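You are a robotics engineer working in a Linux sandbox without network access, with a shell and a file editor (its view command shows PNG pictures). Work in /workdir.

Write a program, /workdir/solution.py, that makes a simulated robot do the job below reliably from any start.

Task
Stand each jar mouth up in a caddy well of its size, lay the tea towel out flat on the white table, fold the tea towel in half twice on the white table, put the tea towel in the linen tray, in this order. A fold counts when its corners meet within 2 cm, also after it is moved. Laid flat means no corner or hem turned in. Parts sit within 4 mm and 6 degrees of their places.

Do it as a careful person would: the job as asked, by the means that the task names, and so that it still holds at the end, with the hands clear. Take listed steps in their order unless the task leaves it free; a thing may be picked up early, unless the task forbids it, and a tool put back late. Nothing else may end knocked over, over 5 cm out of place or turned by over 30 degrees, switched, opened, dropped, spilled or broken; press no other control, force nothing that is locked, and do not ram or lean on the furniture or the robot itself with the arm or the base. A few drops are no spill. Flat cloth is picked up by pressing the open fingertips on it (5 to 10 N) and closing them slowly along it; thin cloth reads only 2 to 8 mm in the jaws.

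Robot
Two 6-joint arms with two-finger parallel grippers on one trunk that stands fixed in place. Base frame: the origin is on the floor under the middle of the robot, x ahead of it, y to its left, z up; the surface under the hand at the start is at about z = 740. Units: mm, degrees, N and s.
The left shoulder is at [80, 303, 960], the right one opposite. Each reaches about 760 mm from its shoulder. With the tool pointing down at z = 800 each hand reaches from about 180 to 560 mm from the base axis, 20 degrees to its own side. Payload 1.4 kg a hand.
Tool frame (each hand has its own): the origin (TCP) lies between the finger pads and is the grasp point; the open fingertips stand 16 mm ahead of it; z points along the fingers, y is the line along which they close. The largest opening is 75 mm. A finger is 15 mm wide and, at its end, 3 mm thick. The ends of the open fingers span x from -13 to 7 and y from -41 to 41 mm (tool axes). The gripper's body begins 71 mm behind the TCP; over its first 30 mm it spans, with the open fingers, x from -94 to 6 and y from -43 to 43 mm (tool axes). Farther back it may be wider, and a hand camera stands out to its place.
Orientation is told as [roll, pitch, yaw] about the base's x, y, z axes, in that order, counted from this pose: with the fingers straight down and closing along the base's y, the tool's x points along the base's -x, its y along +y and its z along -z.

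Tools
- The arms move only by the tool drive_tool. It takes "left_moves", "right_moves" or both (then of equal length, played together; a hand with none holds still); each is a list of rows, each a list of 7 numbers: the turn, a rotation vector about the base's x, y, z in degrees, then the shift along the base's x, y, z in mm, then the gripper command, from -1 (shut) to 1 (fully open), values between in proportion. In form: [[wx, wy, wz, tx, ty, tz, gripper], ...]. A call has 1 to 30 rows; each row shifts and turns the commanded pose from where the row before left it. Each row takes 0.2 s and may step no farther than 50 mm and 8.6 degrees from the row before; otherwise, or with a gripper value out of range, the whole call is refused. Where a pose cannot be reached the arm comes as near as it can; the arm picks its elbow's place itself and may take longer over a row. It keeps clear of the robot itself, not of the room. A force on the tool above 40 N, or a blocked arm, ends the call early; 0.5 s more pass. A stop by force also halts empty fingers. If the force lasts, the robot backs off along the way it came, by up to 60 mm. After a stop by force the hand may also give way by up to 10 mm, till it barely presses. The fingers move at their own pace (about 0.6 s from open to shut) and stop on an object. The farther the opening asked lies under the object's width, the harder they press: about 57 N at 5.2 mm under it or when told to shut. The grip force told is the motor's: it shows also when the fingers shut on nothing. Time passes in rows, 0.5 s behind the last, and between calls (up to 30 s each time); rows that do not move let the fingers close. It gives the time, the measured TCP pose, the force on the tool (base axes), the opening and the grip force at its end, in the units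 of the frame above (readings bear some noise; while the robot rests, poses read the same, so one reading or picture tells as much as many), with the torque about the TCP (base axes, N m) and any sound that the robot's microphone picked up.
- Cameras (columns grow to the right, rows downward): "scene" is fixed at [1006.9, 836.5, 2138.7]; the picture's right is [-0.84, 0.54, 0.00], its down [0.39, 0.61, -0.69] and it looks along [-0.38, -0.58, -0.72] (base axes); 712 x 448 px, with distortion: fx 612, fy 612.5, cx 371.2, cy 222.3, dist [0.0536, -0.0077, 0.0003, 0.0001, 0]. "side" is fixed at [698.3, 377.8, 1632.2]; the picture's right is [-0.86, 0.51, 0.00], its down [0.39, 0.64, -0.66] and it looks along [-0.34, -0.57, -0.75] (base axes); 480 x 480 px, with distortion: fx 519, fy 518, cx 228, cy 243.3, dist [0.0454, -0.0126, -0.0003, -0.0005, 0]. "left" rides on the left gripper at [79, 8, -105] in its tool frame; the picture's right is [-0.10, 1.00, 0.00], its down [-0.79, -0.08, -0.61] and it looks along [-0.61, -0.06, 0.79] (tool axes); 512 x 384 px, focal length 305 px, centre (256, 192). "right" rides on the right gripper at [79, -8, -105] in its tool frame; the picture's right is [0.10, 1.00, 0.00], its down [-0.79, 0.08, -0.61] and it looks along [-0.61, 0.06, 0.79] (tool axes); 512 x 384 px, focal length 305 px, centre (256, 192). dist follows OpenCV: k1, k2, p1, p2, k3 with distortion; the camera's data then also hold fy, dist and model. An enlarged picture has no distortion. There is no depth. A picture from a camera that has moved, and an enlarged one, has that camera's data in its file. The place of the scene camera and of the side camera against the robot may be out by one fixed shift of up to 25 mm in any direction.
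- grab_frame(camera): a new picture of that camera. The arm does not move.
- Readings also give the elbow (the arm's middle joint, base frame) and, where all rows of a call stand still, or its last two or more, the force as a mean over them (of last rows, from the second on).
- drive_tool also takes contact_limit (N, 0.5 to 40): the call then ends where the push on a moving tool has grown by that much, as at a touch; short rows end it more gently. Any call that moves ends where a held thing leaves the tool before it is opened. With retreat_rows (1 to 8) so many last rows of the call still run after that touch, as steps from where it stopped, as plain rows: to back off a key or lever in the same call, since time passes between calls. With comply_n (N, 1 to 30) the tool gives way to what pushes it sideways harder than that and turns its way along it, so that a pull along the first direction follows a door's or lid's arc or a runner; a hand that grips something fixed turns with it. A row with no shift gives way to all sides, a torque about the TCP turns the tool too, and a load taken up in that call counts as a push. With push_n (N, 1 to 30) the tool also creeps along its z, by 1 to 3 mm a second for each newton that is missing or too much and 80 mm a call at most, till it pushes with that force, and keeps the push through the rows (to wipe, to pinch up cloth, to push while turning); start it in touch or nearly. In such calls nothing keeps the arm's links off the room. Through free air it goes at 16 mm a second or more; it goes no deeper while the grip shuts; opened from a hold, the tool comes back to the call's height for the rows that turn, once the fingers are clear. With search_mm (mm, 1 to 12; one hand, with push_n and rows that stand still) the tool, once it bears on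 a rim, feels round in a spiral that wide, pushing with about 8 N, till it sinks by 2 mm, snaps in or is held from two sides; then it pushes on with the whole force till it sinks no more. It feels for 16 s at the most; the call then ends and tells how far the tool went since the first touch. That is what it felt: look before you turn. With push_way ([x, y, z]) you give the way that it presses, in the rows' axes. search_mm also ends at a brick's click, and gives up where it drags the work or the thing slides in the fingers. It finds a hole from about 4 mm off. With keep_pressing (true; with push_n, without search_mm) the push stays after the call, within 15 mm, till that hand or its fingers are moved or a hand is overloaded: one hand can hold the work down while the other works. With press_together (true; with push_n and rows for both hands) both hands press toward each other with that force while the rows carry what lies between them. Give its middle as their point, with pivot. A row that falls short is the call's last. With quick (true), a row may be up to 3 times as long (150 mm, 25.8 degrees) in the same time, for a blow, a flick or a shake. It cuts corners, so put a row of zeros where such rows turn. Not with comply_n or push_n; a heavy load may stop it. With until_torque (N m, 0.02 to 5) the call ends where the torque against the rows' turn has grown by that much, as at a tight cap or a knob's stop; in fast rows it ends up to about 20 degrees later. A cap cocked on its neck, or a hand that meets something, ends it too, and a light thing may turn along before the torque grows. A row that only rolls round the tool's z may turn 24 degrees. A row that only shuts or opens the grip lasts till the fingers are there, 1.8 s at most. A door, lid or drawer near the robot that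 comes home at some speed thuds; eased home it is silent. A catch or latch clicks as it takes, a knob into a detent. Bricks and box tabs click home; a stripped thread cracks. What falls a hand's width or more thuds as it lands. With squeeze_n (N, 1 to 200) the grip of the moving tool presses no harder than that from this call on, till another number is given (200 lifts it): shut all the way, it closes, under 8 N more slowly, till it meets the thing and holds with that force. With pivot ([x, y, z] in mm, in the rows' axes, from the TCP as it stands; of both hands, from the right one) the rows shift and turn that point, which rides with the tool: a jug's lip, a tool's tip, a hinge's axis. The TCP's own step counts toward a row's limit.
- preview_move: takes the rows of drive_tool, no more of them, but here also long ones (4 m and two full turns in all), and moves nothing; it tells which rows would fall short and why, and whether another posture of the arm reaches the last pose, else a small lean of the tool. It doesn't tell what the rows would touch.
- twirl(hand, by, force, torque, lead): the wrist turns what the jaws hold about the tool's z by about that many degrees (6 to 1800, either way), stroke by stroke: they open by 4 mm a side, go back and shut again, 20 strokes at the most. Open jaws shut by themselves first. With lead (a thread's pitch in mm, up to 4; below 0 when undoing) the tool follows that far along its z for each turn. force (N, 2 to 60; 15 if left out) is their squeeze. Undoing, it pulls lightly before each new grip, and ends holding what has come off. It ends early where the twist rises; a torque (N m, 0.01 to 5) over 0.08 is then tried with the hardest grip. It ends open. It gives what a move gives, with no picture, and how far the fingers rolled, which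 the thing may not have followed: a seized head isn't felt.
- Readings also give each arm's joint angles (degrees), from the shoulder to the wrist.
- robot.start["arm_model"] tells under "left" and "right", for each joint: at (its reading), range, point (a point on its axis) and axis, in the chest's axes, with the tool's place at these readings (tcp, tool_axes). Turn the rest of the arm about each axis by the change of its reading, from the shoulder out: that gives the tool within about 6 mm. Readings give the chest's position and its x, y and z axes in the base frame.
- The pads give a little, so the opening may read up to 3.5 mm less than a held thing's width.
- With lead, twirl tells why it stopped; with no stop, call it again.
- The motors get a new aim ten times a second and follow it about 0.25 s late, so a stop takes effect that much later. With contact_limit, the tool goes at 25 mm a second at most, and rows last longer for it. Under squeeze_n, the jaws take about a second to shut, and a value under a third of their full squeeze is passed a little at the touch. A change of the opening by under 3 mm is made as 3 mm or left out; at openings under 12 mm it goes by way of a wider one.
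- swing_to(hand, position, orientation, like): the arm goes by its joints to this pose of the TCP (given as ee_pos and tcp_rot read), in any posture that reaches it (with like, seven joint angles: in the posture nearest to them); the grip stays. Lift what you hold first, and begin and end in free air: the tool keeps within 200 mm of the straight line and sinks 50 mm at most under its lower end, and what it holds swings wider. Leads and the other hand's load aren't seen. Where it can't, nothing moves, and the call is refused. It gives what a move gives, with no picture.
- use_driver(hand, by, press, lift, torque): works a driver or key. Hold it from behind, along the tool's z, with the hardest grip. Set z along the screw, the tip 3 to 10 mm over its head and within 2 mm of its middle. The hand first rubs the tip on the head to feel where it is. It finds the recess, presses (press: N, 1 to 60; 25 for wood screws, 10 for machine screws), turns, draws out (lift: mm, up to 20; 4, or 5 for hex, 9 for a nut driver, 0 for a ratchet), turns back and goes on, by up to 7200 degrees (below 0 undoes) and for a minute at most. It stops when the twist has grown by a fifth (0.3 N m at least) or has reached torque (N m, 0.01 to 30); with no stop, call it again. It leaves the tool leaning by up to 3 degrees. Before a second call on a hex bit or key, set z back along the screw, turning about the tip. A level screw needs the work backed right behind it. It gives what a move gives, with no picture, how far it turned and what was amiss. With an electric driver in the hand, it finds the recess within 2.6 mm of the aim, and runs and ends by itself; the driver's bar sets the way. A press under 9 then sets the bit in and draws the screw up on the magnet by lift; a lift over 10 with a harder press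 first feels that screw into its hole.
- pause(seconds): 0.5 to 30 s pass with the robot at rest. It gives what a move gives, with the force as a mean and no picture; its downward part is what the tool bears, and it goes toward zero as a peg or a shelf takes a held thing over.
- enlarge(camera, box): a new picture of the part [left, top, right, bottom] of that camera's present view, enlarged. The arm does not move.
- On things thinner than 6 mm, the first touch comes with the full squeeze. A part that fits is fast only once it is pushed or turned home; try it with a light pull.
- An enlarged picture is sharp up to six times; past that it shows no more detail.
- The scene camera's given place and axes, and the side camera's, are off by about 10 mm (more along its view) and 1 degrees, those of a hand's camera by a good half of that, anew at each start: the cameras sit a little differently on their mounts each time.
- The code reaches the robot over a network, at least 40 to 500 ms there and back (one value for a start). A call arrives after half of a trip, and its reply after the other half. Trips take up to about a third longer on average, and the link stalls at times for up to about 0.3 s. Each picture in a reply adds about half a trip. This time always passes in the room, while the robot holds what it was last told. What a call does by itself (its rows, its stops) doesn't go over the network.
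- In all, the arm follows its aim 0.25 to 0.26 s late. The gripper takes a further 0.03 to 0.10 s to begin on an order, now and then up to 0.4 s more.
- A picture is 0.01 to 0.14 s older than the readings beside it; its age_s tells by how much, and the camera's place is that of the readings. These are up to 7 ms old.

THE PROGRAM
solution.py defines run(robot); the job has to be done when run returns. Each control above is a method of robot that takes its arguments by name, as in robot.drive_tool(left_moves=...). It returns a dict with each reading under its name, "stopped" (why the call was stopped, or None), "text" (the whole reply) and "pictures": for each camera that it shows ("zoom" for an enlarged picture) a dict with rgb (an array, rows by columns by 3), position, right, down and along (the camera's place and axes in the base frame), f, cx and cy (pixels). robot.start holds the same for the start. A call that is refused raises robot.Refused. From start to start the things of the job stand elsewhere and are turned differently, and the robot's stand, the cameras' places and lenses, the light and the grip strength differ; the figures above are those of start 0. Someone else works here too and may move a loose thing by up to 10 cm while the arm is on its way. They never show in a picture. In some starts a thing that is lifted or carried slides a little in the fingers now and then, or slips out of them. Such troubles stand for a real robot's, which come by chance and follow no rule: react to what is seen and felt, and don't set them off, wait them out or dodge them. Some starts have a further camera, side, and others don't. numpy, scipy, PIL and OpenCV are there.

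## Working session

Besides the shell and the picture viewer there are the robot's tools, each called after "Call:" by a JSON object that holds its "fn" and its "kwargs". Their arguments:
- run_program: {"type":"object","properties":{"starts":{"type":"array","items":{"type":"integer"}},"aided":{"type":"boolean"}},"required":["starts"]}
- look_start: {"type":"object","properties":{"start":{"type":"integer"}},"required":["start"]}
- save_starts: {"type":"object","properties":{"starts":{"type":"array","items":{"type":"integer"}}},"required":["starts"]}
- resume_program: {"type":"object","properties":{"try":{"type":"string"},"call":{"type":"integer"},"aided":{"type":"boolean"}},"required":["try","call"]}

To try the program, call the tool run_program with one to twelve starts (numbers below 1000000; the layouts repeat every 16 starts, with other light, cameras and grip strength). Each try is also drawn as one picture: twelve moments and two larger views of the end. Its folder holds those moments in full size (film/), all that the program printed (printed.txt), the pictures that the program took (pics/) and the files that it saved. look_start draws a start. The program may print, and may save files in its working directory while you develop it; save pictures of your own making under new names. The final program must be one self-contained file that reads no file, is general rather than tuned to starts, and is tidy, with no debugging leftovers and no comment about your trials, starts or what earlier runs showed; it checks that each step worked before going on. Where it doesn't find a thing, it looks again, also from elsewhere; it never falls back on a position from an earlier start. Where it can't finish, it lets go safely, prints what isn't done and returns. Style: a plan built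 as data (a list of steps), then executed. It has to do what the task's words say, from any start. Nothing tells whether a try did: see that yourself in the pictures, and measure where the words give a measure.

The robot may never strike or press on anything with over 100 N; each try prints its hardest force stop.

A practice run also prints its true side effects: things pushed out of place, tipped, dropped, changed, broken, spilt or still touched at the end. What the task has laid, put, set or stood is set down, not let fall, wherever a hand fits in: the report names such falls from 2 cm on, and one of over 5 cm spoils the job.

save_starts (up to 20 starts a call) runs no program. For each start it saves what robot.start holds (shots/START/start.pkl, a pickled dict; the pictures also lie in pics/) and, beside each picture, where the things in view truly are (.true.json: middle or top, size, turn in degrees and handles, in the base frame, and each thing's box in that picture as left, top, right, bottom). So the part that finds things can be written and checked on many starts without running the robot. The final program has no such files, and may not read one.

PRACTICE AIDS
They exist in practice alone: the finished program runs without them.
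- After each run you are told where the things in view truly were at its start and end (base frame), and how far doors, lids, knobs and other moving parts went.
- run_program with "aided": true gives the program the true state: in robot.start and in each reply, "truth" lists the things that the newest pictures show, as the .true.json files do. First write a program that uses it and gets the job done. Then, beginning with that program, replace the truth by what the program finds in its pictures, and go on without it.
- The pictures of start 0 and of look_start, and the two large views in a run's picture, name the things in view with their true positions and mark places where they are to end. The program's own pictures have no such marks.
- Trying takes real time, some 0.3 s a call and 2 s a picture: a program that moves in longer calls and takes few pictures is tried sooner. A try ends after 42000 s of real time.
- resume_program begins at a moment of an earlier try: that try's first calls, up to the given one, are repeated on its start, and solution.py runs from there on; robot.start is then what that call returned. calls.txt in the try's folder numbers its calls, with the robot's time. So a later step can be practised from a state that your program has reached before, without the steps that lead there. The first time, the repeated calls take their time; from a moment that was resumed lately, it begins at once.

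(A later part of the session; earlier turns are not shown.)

```bash
cd /workdir/dev; python3 t56.py "[(440,70,270)]" | tail -14; python3 t54.py "[(x,y) for x in (420,432,444) for y in (50,80,110)]" "[266,272,278]"
```

```text
 cost 10.258434314964754
   0 gap 110 (0, 19) | sl 32 cl 72 z[ 1.7  8.4 -5.2] x[-9.8  1.5 -0.9] | sl 34 cl 75 z[ 1.6 -5.  -8.5] x[ 0.9  8.7 -4.9]
   1 gap 104 (0, 19) | sl 32 cl 6 z[ 1.7  8.4 -5.2] x[-9.8  1.5 -0.9] | sl 14 cl 22 z[ 0.6 -5.  -8.6] x[-2.6  8.3 -5. ]
   2 gap 96 (2, 9) | sl 9 cl 18 z[ 0.   8.5 -5.3] x[-9.9 -0.6 -0.9] | sl 17 cl 35 z[-0.7 -3.4 -9.4] x[-0.3  9.4 -3.4]
   3 gap 83 (0, 19) | sl 23 cl 44 z[ 0.   8.8 -4.7] x[-8.8 -2.2 -4.1] | sl 17 cl 65 z[-0.8 -1.7 -9.8] x[-0.1  9.8 -1.7]
   4 gap 88 (2, 19) | sl 16 cl 31 z[ 0.   9.5 -3.1] x[-5.6 -2.6 -7.9] | sl 19 cl 90 z[-0.8 -1.7 -9.8] x[-0.1  9.8 -1.7]
   5 gap 95 (2, 19) | sl 13 cl 31 z[ 0.   9.8 -2.1] x[-0.7 -2.1 -9.8] | sl 21 cl 104 z[-0.8 -1.7 -9.8] x[-0.1  9.8 -1.7]
   6 gap 77 (12, 9) | sl 18 cl 41 z[ 0.   9.7 -2.6] x[ 3.7 -2.4 -9. ] | sl 21 cl 107 z[ -0.8  -0.  -10. ] x[ 0. 10. -0.]
   7 gap 67 (12, 19) | sl 25 cl 60 z[ 0.   9.  -4.4] x[ 6.9 -3.2 -6.5] | sl 28 cl 102 z[ -0.8  -0.  -10. ] x[ 0. 10. -0.]
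   8 gap 61 (14, 19) | sl 17 cl 56 z[-0.   8.5 -5.3] x[ 8.5 -2.8 -4.5] | sl 35 cl 78 z[ -0.8  -0.  -10. ] x[ 0. 10. -0.]
   9 gap 62 (14, 19) | sl 11 cl 29 z[ 0.   8.5 -5.3] x[ 9.1 -2.2 -3.6] | sl 41 cl 55 z[ -0.8  -0.  -10. ] x[ 0. 10. -0.]
   10 gap 63 (14, 19) | sl 11 cl 12 z[ 0.   8.5 -5.3] x[ 9.1 -2.2 -3.6] | sl 44 cl 40 z[ -0.8  -0.  -10. ] x[ 0. 10. -0.]
   11 gap 90 (10, 9) | sl 3 cl 30 z[ 0.   8.5 -5.3] x[ 9.1 -2.2 -3.6] | sl 46 cl 48 z[ -0.8  -0.  -10. ] x[ 0. 10. -0.]
   12 gap 90 (10, 9) | sl 9 cl 30 z[ 1.6  8.  -5.8] x[ 8.9 -3.7 -2.6] | sl 32 cl 73 z[ -0.8  -0.  -10. ] x[ 0. 10. -0.]
[553.7 414.7  -0.3] [ 448.9 -353.2    0. ]
(420, 50) 266: r 18+13 | 272: r 14+8 | 278: blocked |
(420, 80) 266: r 18+10 | 272: r 15+6 | 278: blocked |
(420, 110) 266: r 18+10 | 272: r 18+6 | 278: blocked |
(432, 50) 266: r 15+11 | 272: r 10+9 | 278: r 8+11 |
(432, 80) 266: r 15+10 | 272: r 11+8 | 278: r 9+9 |
(432, 110) 266: r 14+10 | 272: r 12+7 | 278: r 11+8 |
(444, 50) 266: r 10+10 | 272: r 9+11 | 278: r 9+15 |
(444, 80) 266: r 13+9 | 272: r 9+10 | 278: r 11+12 |
(444, 110) 266: r 13+9 | 272: r 10+10 | 278: r 12+12 |
```

```bash
cd /workdir/dev; sed -i 's/cant=4.5 \* DEG, firmness=4/cant=4.5 * DEG, firmness=10/' kit6.py; python3 - <<'E'
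s=open('t54.py').read()
s=s.replace("min(h.cost-h.hooking.cost,9999)))","min(h.cost-h.hooking.cost,9999))+(' L%.0f f%+.0f'%(np.arccos(-h.arms[1].forward(h.paths[h.arms[1]][6])[1][2,2])/DEG,h.arms[1].forward(h.paths[h.arms[1]][6])[1][1,0]) if h.cost<1e3 else ''))")
open('t54.py','w').write(s)
E
python3 t54.py "[(x,y) for x in (430,445) for y in (60,100,140,180)]" "[268,274,280,286]"
```

```text
[553.7 414.7  -0.3] [ 448.9 -353.2    0. ]
(430, 60) 268: r 15+12 L30 f+1 | 274: r 10+10 L30 f+1 | 280: r 8+17 L20 f+1 | 286: r 10+21 L11 f+1 |
(430, 100) 268: r 15+11 L11 f-1 | 274: r 11+8 L20 f+1 | 280: r 12+11 L11 f+1 | 286: r 10+16 L11 f+1 |
(430, 140) 268: r 15+10 L5 f-1 | 274: r 12+6 L5 f-1 | 280: r 13+11 L11 f+1 | 286: r 15+17 L5 f+1 |
(430, 180) 268: r 16+10 L5 f-1 | 274: r 21+7 L5 f-1 | 280: r 13+11 L11 f-1 | 286: r 17+20 L5 f+1 |
(445, 60) 268: r 9+12 L20 f-1 | 274: r 8+13 L40 f+1 | 280: r 10+18 L30 f+1 | 286: r 10+23 L20 f+1 |
(445, 100) 268: r 14+10 L11 f-1 | 274: r 9+9 L20 f-1 | 280: r 11+13 L20 f+1 | 286: r 15+22 L11 f+1 |
(445, 140) 268: r 14+9 L11 f-1 | 274: r 12+9 L20 f-1 | 280: r 12+12 L5 f-1 | 286: r 16+24 L11 f+1 |
(445, 180) 268: r 14+10 L11 f-1 | 274: r 16+13 L5 f-1 | 280: r 17+17 L5 f-1 | 286: r 17+24 L11 f+1 |
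```

```bash
cd /workdir; cat >> dev/kit6.py <<'E'
def slide_to(st,tw,x,y,f):
    old=best_places
    def fixed(room,outline,facing,cost_of,count): yield 0.,np.array([x,y,TABLE_Z]),turn_about(2,facing+wrap((f+90)*DEG-facing,np.pi))
    globals()['best_places']=fixed; h=best_haul(st,slides(st,tw,0.)); globals()['best_places']=old; h.run(tw)
    return see_towel(st,np.array([[x,y]])+square_steps(150,50)[:,:2])
E
cat > dev/x_r.py <<'E'
def experiment(robot):
    st=take_over(robot,'/workdir/runs/026_start1/t325.pk'); watch_work(st); lenient()
    tw=slide_to(st,see_towel(st,np.array([[450.,0]])+square_steps(150,50)[:,:2]),436,130,273)
    h=best_haul(st,page_turns(st,tw.corners,np.array([0,1.,0]),tw.pale_way()),1); say(show_haul(h))
    h.run(tw); st.park(); c=towel_truth(st,SPY); film(st,surroundings(c.mean(0)+[75,90,0],125),['scene','side'],'free'); film(st,surroundings(c.mean(0),45),['scene'],'end')
E
python3 build.py x_r.py; python3 -m pyflakes solution.py 2>/dev/null | grep -i undefined
```

```text
3189 lines
```

Call:
{"fn": "resume_program", "kwargs": {"try": "053_start1", "call": 377, "aided": true}}

```text
start 1: the program ran to its end; ended at 984 s after 89 calls; force stops 0; side effects: none; picture: runs/072_start1/film.png
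truly, at the start (base frame, mm): jar caddy middle [563.0, 397.0, 757.0], turned -108.0 degrees; small washed jar middle [315.0, 358.0, 773.0], turned 122.0 degrees; small washed jar middle [332.0, 94.0, 773.0], turned -70.0 degrees; large washed jar middle [498.0, 188.0, 787.0], turned 0.0 degrees; large washed jar middle [415.0, 139.0, 787.0], turned -31.0 degrees; tea towel middle [500.0, -30.0, 761.0], its own corners [[495.0, -18.0, 745.0], [471.0, -165.0, 755.0], [515.0, -67.0, 799.0], [549.0, 115.0, 741.0]], 24% lying open; white table top [542.0, -35.0, 740.0], turned 90.0 degrees; tray top [442.0, -355.0, 744.0], turned -90.0 degrees; linen tray middle [442.0, -355.0, 752.0], turned -90.0 degrees
truly, at the end (base frame, mm): jar caddy middle [559.0, 400.0, 757.0], turned -108.0 degrees; small washed jar middle [512.0, 415.0, 783.0], turned 52.0 degrees; small washed jar middle [453.0, 433.0, 783.0], turned -5.0 degrees; large washed jar middle [581.0, 392.0, 797.0], turned 5.0 degrees; large washed jar middle [655.0, 369.0, 797.0], turned -1.0 degrees; tea towel middle [340.0, 92.0, 747.0], its own corners [[270.0, 3.0, 741.0], [268.0, 0.0, 741.0], [295.0, -5.0, 759.0], [280.0, 16.0, 750.0]], 24% lying open; white table top [542.0, -35.0, 740.0], turned 90.0 degrees; tray top [442.0, -355.0, 744.0], turned -90.0 degrees; linen tray middle [442.0, -355.0, 752.0], turned -90.0 degrees
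```

```bash
cd /workdir; dev/r2.sh 1
```

```text
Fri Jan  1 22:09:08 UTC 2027
runs/072_start1/
HAUL Slide RESTING_TOUCH c4.9 gap21 turn-3 l [460 73]>[459 203] r [423 -65]>[412 56]
done [[291 26 1] [290 18 2] [593 31 6] [597 37 1]] [8 9 306 303 302 307] 
PageTurn HOOK c17.1 gap83 turn-14 r [552 53]>[330 44] l [536 200]>[349 192]
sight right [ 1 -4] true corners [[-2.0 0.0] [-6.0 6.0]]
sight left [-5 -1] true corners [[-3.0 -1.0] [-2.0 7.0]]
pinch [[-6 18 7]] [r 45.6 0 l 2.7 23] [[288 56 15] [287 55 22] [595 32 6] [599 38 1]] [7 9 312 310 308 313]
ploughed [-2. 7. 13] [[298 48 52] [297 48 60] [595 37 21] [600 43 12]] [8 12 305 301 299 307]
sight right [-2 5] true corners [[-9.0 12.0] [-4.0 6.0]]
clamped [-4. -6. 0] [r 2.3 60 l 2.7 24] [[298 48 53] [298 48 60] [593 40 28] [597 45 22]] [7 9 301 297 296 301]
sight left [ -3 -15] true corners [[3.0 -14.0] [1.0 -17.0]]
let go [[298 6 5] [296 3 6] [593 40 27] [597 44 21]] [4 8 302 301 298 305]
sight left [5 1] true corners [[-6.0 13.0] [-2.0 8.0]]
pinch [[-15 -4 5]] [r 2.3 60 l 3.5 10] [[291 21 6] [290 18 6] [592 39 25] [595 46 22]] [3 8 305 303 302 306]
top 147 [[272 18 6] [271 15 7] [438 32 157] [437 42 160]] [3 10 227 225 225 227]
low [[271 18 6] [269 15 7] [315 26 84] [307 36 82]] [4 13 86 90 90 86]
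laid [ 2. -20. 1] [r 2.3 60 l 3.5 10] [[271 17 5] [269 14 5] [298 20 38] [290 31 35]] [4 14 38 44 43 40]
combed [[271 13 6] [270 10 6] [299 18 36] [291 27 32]] [3 13 35 42 41 37]
free [[8 0 -7] [10 3 -7] [-17 9 11] [-2 -12 2]] [[272 9 1] [271 6 1] [298 2 19] [282 23 10]] [4 27 19 33 32 22]
```

View /workdir/view/a.png

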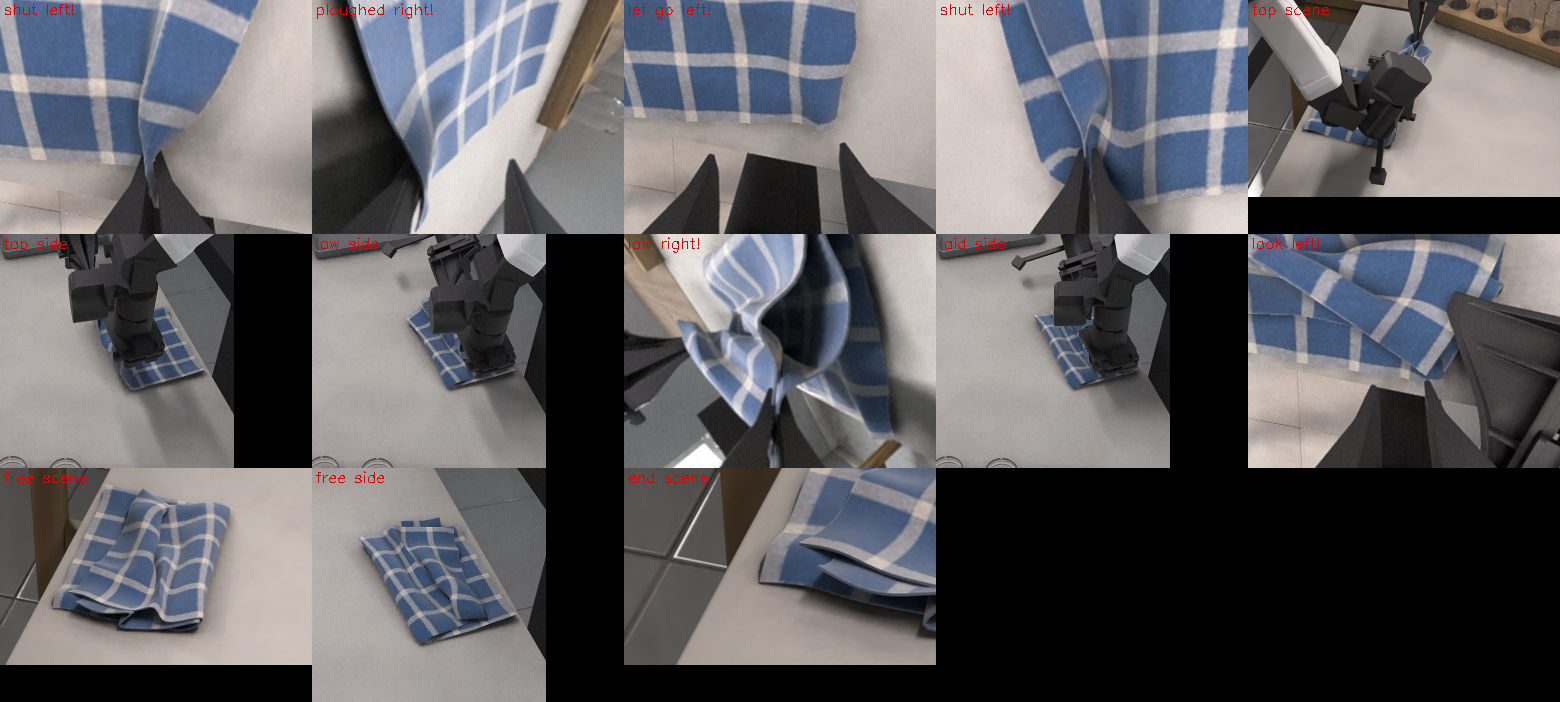

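```bash
cd /workdir
cat > /tmp/e.py <<'E'
import sys; sys.path.insert(0,'/workdir/dev'); from ed import *
sub('74_towel_steps.py',
('HOOK_AHEAD = np.array([-17, -17, -17, -17, -17, -17, -13, -2, 4, 8, 8])','HOOK_AHEAD = np.array([-19, -19, -19, -19, -19, -19, -13, 0, 8, 14, 14])\nHOOK_TILT = np.array([0, 2, 16, 26, 26, 26, 26, 26, 18, 7, 4]) * DEG'),
('45 * line[-1] + 8 * UP)','45 * line[-1] + 8 * UP, tilt=HOOK_TILT)'),
('np.array([18, 42])[order]','np.array([28, 42])[order]'),
('size[0] - 38','size[0] - 48'),
('(entry, -70, 30)] * 2, (entry, -62, 3), (entry, 10, 3)','(entry, -80, 30)] * 2, (entry, -72, 3), (entry, 10, 3)'))
E
python3 /tmp/e.py; cat >> dev/kit6.py <<'E'
HOOK.strictness,HOOK.firmness=12,15
def relay(st,h,label,roll=0.,tilt=HOOK_TILT,regrip=0.,edit=None):
    hook,helper=h.arms; way=unit(at_height(h.pulls[helper].sweep,0.)); pulls=[]
    if regrip:
        st.rig.set_jaws({hook:14.}); st.rig.follow({hook:[hook.shift_tip(hook.joints,-regrip*way)]},speed=.2,rest=2); h.shut({hook:hook.aim}); say('regrip',regrip,grips(h),*state(st))
    for a,p in h.pulls.items():
        t=p.track.copy()
        if edit: t=edit(t,a is hook)
        rise=np.array([[0,0],[.02,.12],[.15,.5],[.55,.9]]); t[:4]=a.tip+(t[4]-a.tip)*rise[:,[0,0,1]]; o=np.full(len(t),p.outward[-1])
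        flip=max((0.,np.pi),key=lambda f:(p.attitude(o[0],0,0,f,0,0,0)*a.pose[1]).sum())
        r=roll*DEG*-np.sign(left_of(heading(o[0]))@way)*np.array([0,0,.3,.8,1,1,1,1,.7,.2,0])
        pulls.append(replace(p,track=t,outward=o,flips=(flip,),**(dict(roll=r,tilt=tilt) if a is hook else {})))
    g=Haul(st,*pulls); say(label,'cost',round(g.cost,1))
    if g.cost<1e3: g.carry(); tell_lay(st,g)
    return g if g.cost<1e3 else h
def tell_lay(st,h):
    hook,helper=h.arms; way=unit(at_height(h.pulls[helper].sweep,0.)); c=towel_truth(st,SPY); say('   LAID',local(c,way),gaps(c),'hook from pinch',((hook.tip-helper.tip)@[way,left_of(way)][0]).round())
    film(st,surroundings(at_height((hook.tip+helper.tip)/2-70*way,TABLE_Z),130),['side',hook.name+'!'],'laid')
E
cat > dev/x_r.py <<'E'
def experiment(robot):
    st=take_over(robot,'/workdir/runs/026_start1/t325.pk'); watch_work(st,False); lenient()
    tw=see_towel(st,np.array([[450.,0]])+square_steps(150,50)[:,:2]); h=best_haul(st,doublings(st,tw,np.array([0,1.,0])),1); say(show_haul(h))
    old=Haul.stretch
    def stretch(h,a,b):
        old(h,a,b); c=towel_truth(st,SPY); k=h.arms[0]; say('   top',round(norm(k.tip-h.arms[1].tip)),'tilt',round(np.arcsin(k.pose[1][2,2])/DEG),(c-k.tip).round().astype(int).tolist(),norm(c-k.tip).round())
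    Haul.stretch=stretch
    hook,helper=h.arms; st.park(helper); h.hover([hook]); h.hooking.shift(hook,h.sight(hook)); h.hooking.run(tw); say('hook',hook.tip.round()); h.hover([helper]); h.shift(helper,h.sight(helper)); h.pinch([helper]); say('pinch',helper.tip.round())
    h.carry(); tell_lay(st,h)
    relay(st,h,'again'); relay(st,h,'roll 35',35.); relay(st,h,'tilt 0',tilt=0*HOOK_TILT)
    def flat(t,is_hook):
        t[6,:2]=t[5,:2]+.5*(t[-1,:2]-t[5,:2]); t[7,:2]=t[5,:2]+.75*(t[-1,:2]-t[5,:2]); t[7,2]+=15; return t
    relay(st,h,'long high drag',edit=flat)
    g=relay(st,h,'again'); g.release([hook],14.); g.release([helper]); say(*state(st)); st.park(); c=towel_truth(st,SPY); film(st,surroundings(c.mean(0)+[75,90,0],125),['scene','side'],'free'); film(st,surroundings(c.mean(0),45),['scene'],'end')
E
python3 build.py x_r.py; python3 dev/fake.py 1 runs/026_start1/t325.pk 2>&1 | tail -5; cat /tmp/fake/out.txt 2>/dev/null | tail; tail -12 dev/fake.py
```

```text
3217 lines
        for u in np.arange(-150,170,48):
            line(TW.to_room(np.array([[u*.8,-190,741],[u*.8,190,741.]])),(200,200,200),6); line(TW.to_room(np.array([[-150,u,741],[150,u,741.]])),(200,200,200),6)
        poly(s.cad.corners,(210,160,90))
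        for j in s.room.jars:
            for z,r in j.kind.rings: line(j.foot+sol.at_height(r*sol.heading(np.arange(0,6.28,.2)),z),(90,90,90),.7)
        for X in s.cad.outlines[0].points.reshape(4,-1,3): poly(s.cad.to_room(X),(90,70,40))
        P['rgb']=im; return {'pictures':{('zoom' if box else camera):P},'stopped':None}
    grab_frame=enlarge
    def swing_to(s,**k): return dict(s.r)
    pause=swing_to
os.makedirs('/tmp/fake_start'+sys.argv[1],exist_ok=True); os.chdir('/tmp/fake_start'+sys.argv[1])
G=runpy.run_path('/workdir/solution.py'); G['FRICTION_LAG'][:]=1e-6; G['FRICTION_PER_LOAD'][:]=0; G['SAG_PER_LOAD'][:]=0; G['GEAR_PLAY'][:]=0; g=G['run'].__globals__; mj=g['measure_jar']; g['measure_jar']=lambda v,k,f,a,*sp:(mj(v,k,f,a,*sp) and f,a,.5); mc=g['measure_caddy']; g['measure_caddy']=lambda *a:(mc(*a)[0],.5); g['Towel'].has_moved=lambda *a:False; G['run'](R(int(sys.argv[1])))
```

```bash
cd /workdir; ls -la solution.py; cat dev/x_r.py
```

```text
-rw-r--r-- 1 agent agent 166536 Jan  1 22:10 solution.py
def experiment(robot):
    st=take_over(robot,'/workdir/runs/026_start1/t325.pk'); watch_work(st,False); lenient()
    tw=see_towel(st,np.array([[450.,0]])+square_steps(150,50)[:,:2]); h=best_haul(st,doublings(st,tw,np.array([0,1.,0])),1); say(show_haul(h))
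    old=Haul.stretch
    def stretch(h,a,b):
        old(h,a,b); c=towel_truth(st,SPY); k=h.arms[0]; say('   top',round(norm(k.tip-h.arms[1].tip)),'tilt',round(np.arcsin(k.pose[1][2,2])/DEG),(c-k.tip).round().astype(int).tolist(),norm(c-k.tip).round())
    Haul.stretch=stretch
    hook,helper=h.arms; st.park(helper); h.hover([hook]); h.hooking.shift(hook,h.sight(hook)); h.hooking.run(tw); say('hook',hook.tip.round()); h.hover([helper]); h.shift(helper,h.sight(helper)); h.pinch([helper]); say('pinch',helper.tip.round())
    h.carry(); tell_lay(st,h)
    relay(st,h,'again'); relay(st,h,'roll 35',35.); relay(st,h,'tilt 0',tilt=0*HOOK_TILT)
    def flat(t,is_hook):
        t[6,:2]=t[5,:2]+.5*(t[-1,:2]-t[5,:2]); t[7,:2]=t[5,:2]+.75*(t[-1,:2]-t[5,:2]); t[7,2]+=15; return t
    relay(st,h,'long high drag',edit=flat)
    g=relay(st,h,'again'); g.release([hook],14.); g.release([helper]); say(*state(st)); st.park(); c=towel_truth(st,SPY); film(st,surroundings(c.mean(0)+[75,90,0],125),['scene','side'],'free'); film(st,surroundings(c.mean(0),45),['scene'],'end')
```

Call:
{"fn": "resume_program", "kwargs": {"try": "053_start1", "call": 377, "aided": true}}

```text
start 1: the program ran to its end; ended at 950 s after 72 calls; force stops 0; side effects: none; picture: runs/073_start1/film.png
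truly, at the start (base frame, mm): jar caddy middle [563.0, 397.0, 757.0], turned -108.0 degrees; small washed jar middle [315.0, 358.0, 773.0], turned 122.0 degrees; small washed jar middle [332.0, 94.0, 773.0], turned -70.0 degrees; large washed jar middle [498.0, 188.0, 787.0], turned 0.0 degrees; large washed jar middle [415.0, 139.0, 787.0], turned -31.0 degrees; tea towel middle [500.0, -30.0, 761.0], its own corners [[495.0, -18.0, 745.0], [471.0, -165.0, 755.0], [515.0, -67.0, 799.0], [549.0, 115.0, 741.0]], 24% lying open; white table top [542.0, -35.0, 740.0], turned 90.0 degrees; tray top [442.0, -355.0, 744.0], turned -90.0 degrees; linen tray middle [442.0, -355.0, 752.0], turned -90.0 degrees
truly, at the end (base frame, mm): jar caddy middle [559.0, 400.0, 757.0], turned -108.0 degrees; small washed jar middle [512.0, 415.0, 783.0], turned 52.0 degrees; small washed jar middle [453.0, 433.0, 783.0], turned -5.0 degrees; large washed jar middle [581.0, 392.0, 797.0], turned 5.0 degrees; large washed jar middle [655.0, 369.0, 797.0], turned -1.0 degrees; tea towel middle [505.0, -6.0, 747.0], its own corners [[437.0, -121.0, 741.0], [439.0, -109.0, 745.0], [467.0, -99.0, 742.0], [448.0, -95.0, 741.0]], 27% lying open; white table top [542.0, -35.0, 740.0], turned 90.0 degrees; tray top [442.0, -355.0, 744.0], turned -90.0 degrees; linen tray middle [442.0, -355.0, 752.0], turned -90.0 degrees
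```

```bash
cd /workdir; cat dev/r2.sh; dev/r2.sh 1
```

```text
#!/bin/bash
cd /workdir; date; L=$(ls -d runs/*/ | tail -${1:-2}); for d in $L; do echo $d; cat $d/out.txt | dev/c.sh | grep -v "see_towel\|END" | cut -d' ' -f3- | cut -c1-250; done
python3 - $L <<'G'
import sys,cv2,numpy as np
ims=[cv2.imread(d+'film1.png') for d in sys.argv[1:]]; cv2.imwrite('/workdir/view/a.png',np.vstack([i for i in ims if i is not None]))
G
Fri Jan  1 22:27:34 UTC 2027
runs/073_start1/
Doubling HOOK c15.4 gap50 turn9 r [429 -64]>[558 -78] l [436 56]>[544 66]
sight right [ 8 -1] true corners [[3.0 6.0] [5.0 13.0]]
HAUL Hooking HOOK c6.7 gap33 turn58 r [ 370 -150]>[429 -64] l [304 -52]>[308 -68]
sight left [10 4] true corners [[3.0 6.0] [5.0 13.0]]
pinch [[-2 18 8]] [r 45.6 0 l 3.1 60] [[296 -62 9] [298 -62 28] [606 -81 6] [610 -73 1]] [19 10 313 309 310 313]
done [[307 -109 1] [308 -119 8] [600 -82 5] [602 -76 1]] [12 7 297 294 294 297] [r 2.0 60 l 64.0 0] 
hook [440. -72. 753]
sight left [-5 -9] true corners [[11.0 -4.0] [12.0 -14.0]]
pinch [[-2 -1 17]] [r 2.0 60 l 3.1 60] [[307 -107 1] [306 -104 3] [593 -39 5] [597 -33 2]] [4 8 300 295 294 300]
pinch [430. 46. 757]
top 125 tilt -22 [[-14 -45 -127] [-26 -36 -118] [25 -31 -123] [29 -27 -132]] [136. 127. 129. 138]
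carry [[-2 3 0] [2 -3 3]] [r 2.0 60 l 3.1 60] [[419 -110 1] [423 -100 4] [476 -98 2] [454 -89 1]] [11 24 40 53 58 33]
LAID [[-26 1 -1] [-18 8 2] [30 -14 0] [14 4 -1]] [11 24 40 53 58 33] hook from pinch -38.0
again cost 11.5
top 127 tilt -21 [[-14 -43 -129] [-25 -33 -121] [23 -28 -129] [24 -27 -134]] [137. 128. 134. 139]
carry [[-4 3 0] [1 -4 -2]] [r 2.0 60 l 3.1 60] [[422 -105 1] [425 -94 4] [473 -94 1] [454 -88 1]] [12 20 36 48 52 30]
LAID [[-23 1 -1] [-16 10 2] [27 -12 -1] [12 1 -1]] [12 20 36 48 52 30] hook from pinch -41.0
roll 35 cost 11.6
top 126 tilt -24 [[-16 -47 -120] [-27 -35 -112] [29 -25 -143] [29 -24 -147]] [130. 121. 148. 152]
carry [[-6 2 -1] [3 -3 2]] [r 2.0 60 l 3.1 60] [[443 -115 1] [445 -103 4] [471 -93 2] [452 -89 1]] [13 19 28 28 36 16]
LAID [[-15 -9 -1] [-8 1 2] [19 -2 0] [4 10 -1]] [13 19 28 28 36 16] hook from pinch -45.0
tilt 0 cost inf
long high drag cost inf
again cost inf
[[441 -113 1] [443 -100 5] [471 -90 2] [452 -86 1]] [13 19 28 30 37 17]
```

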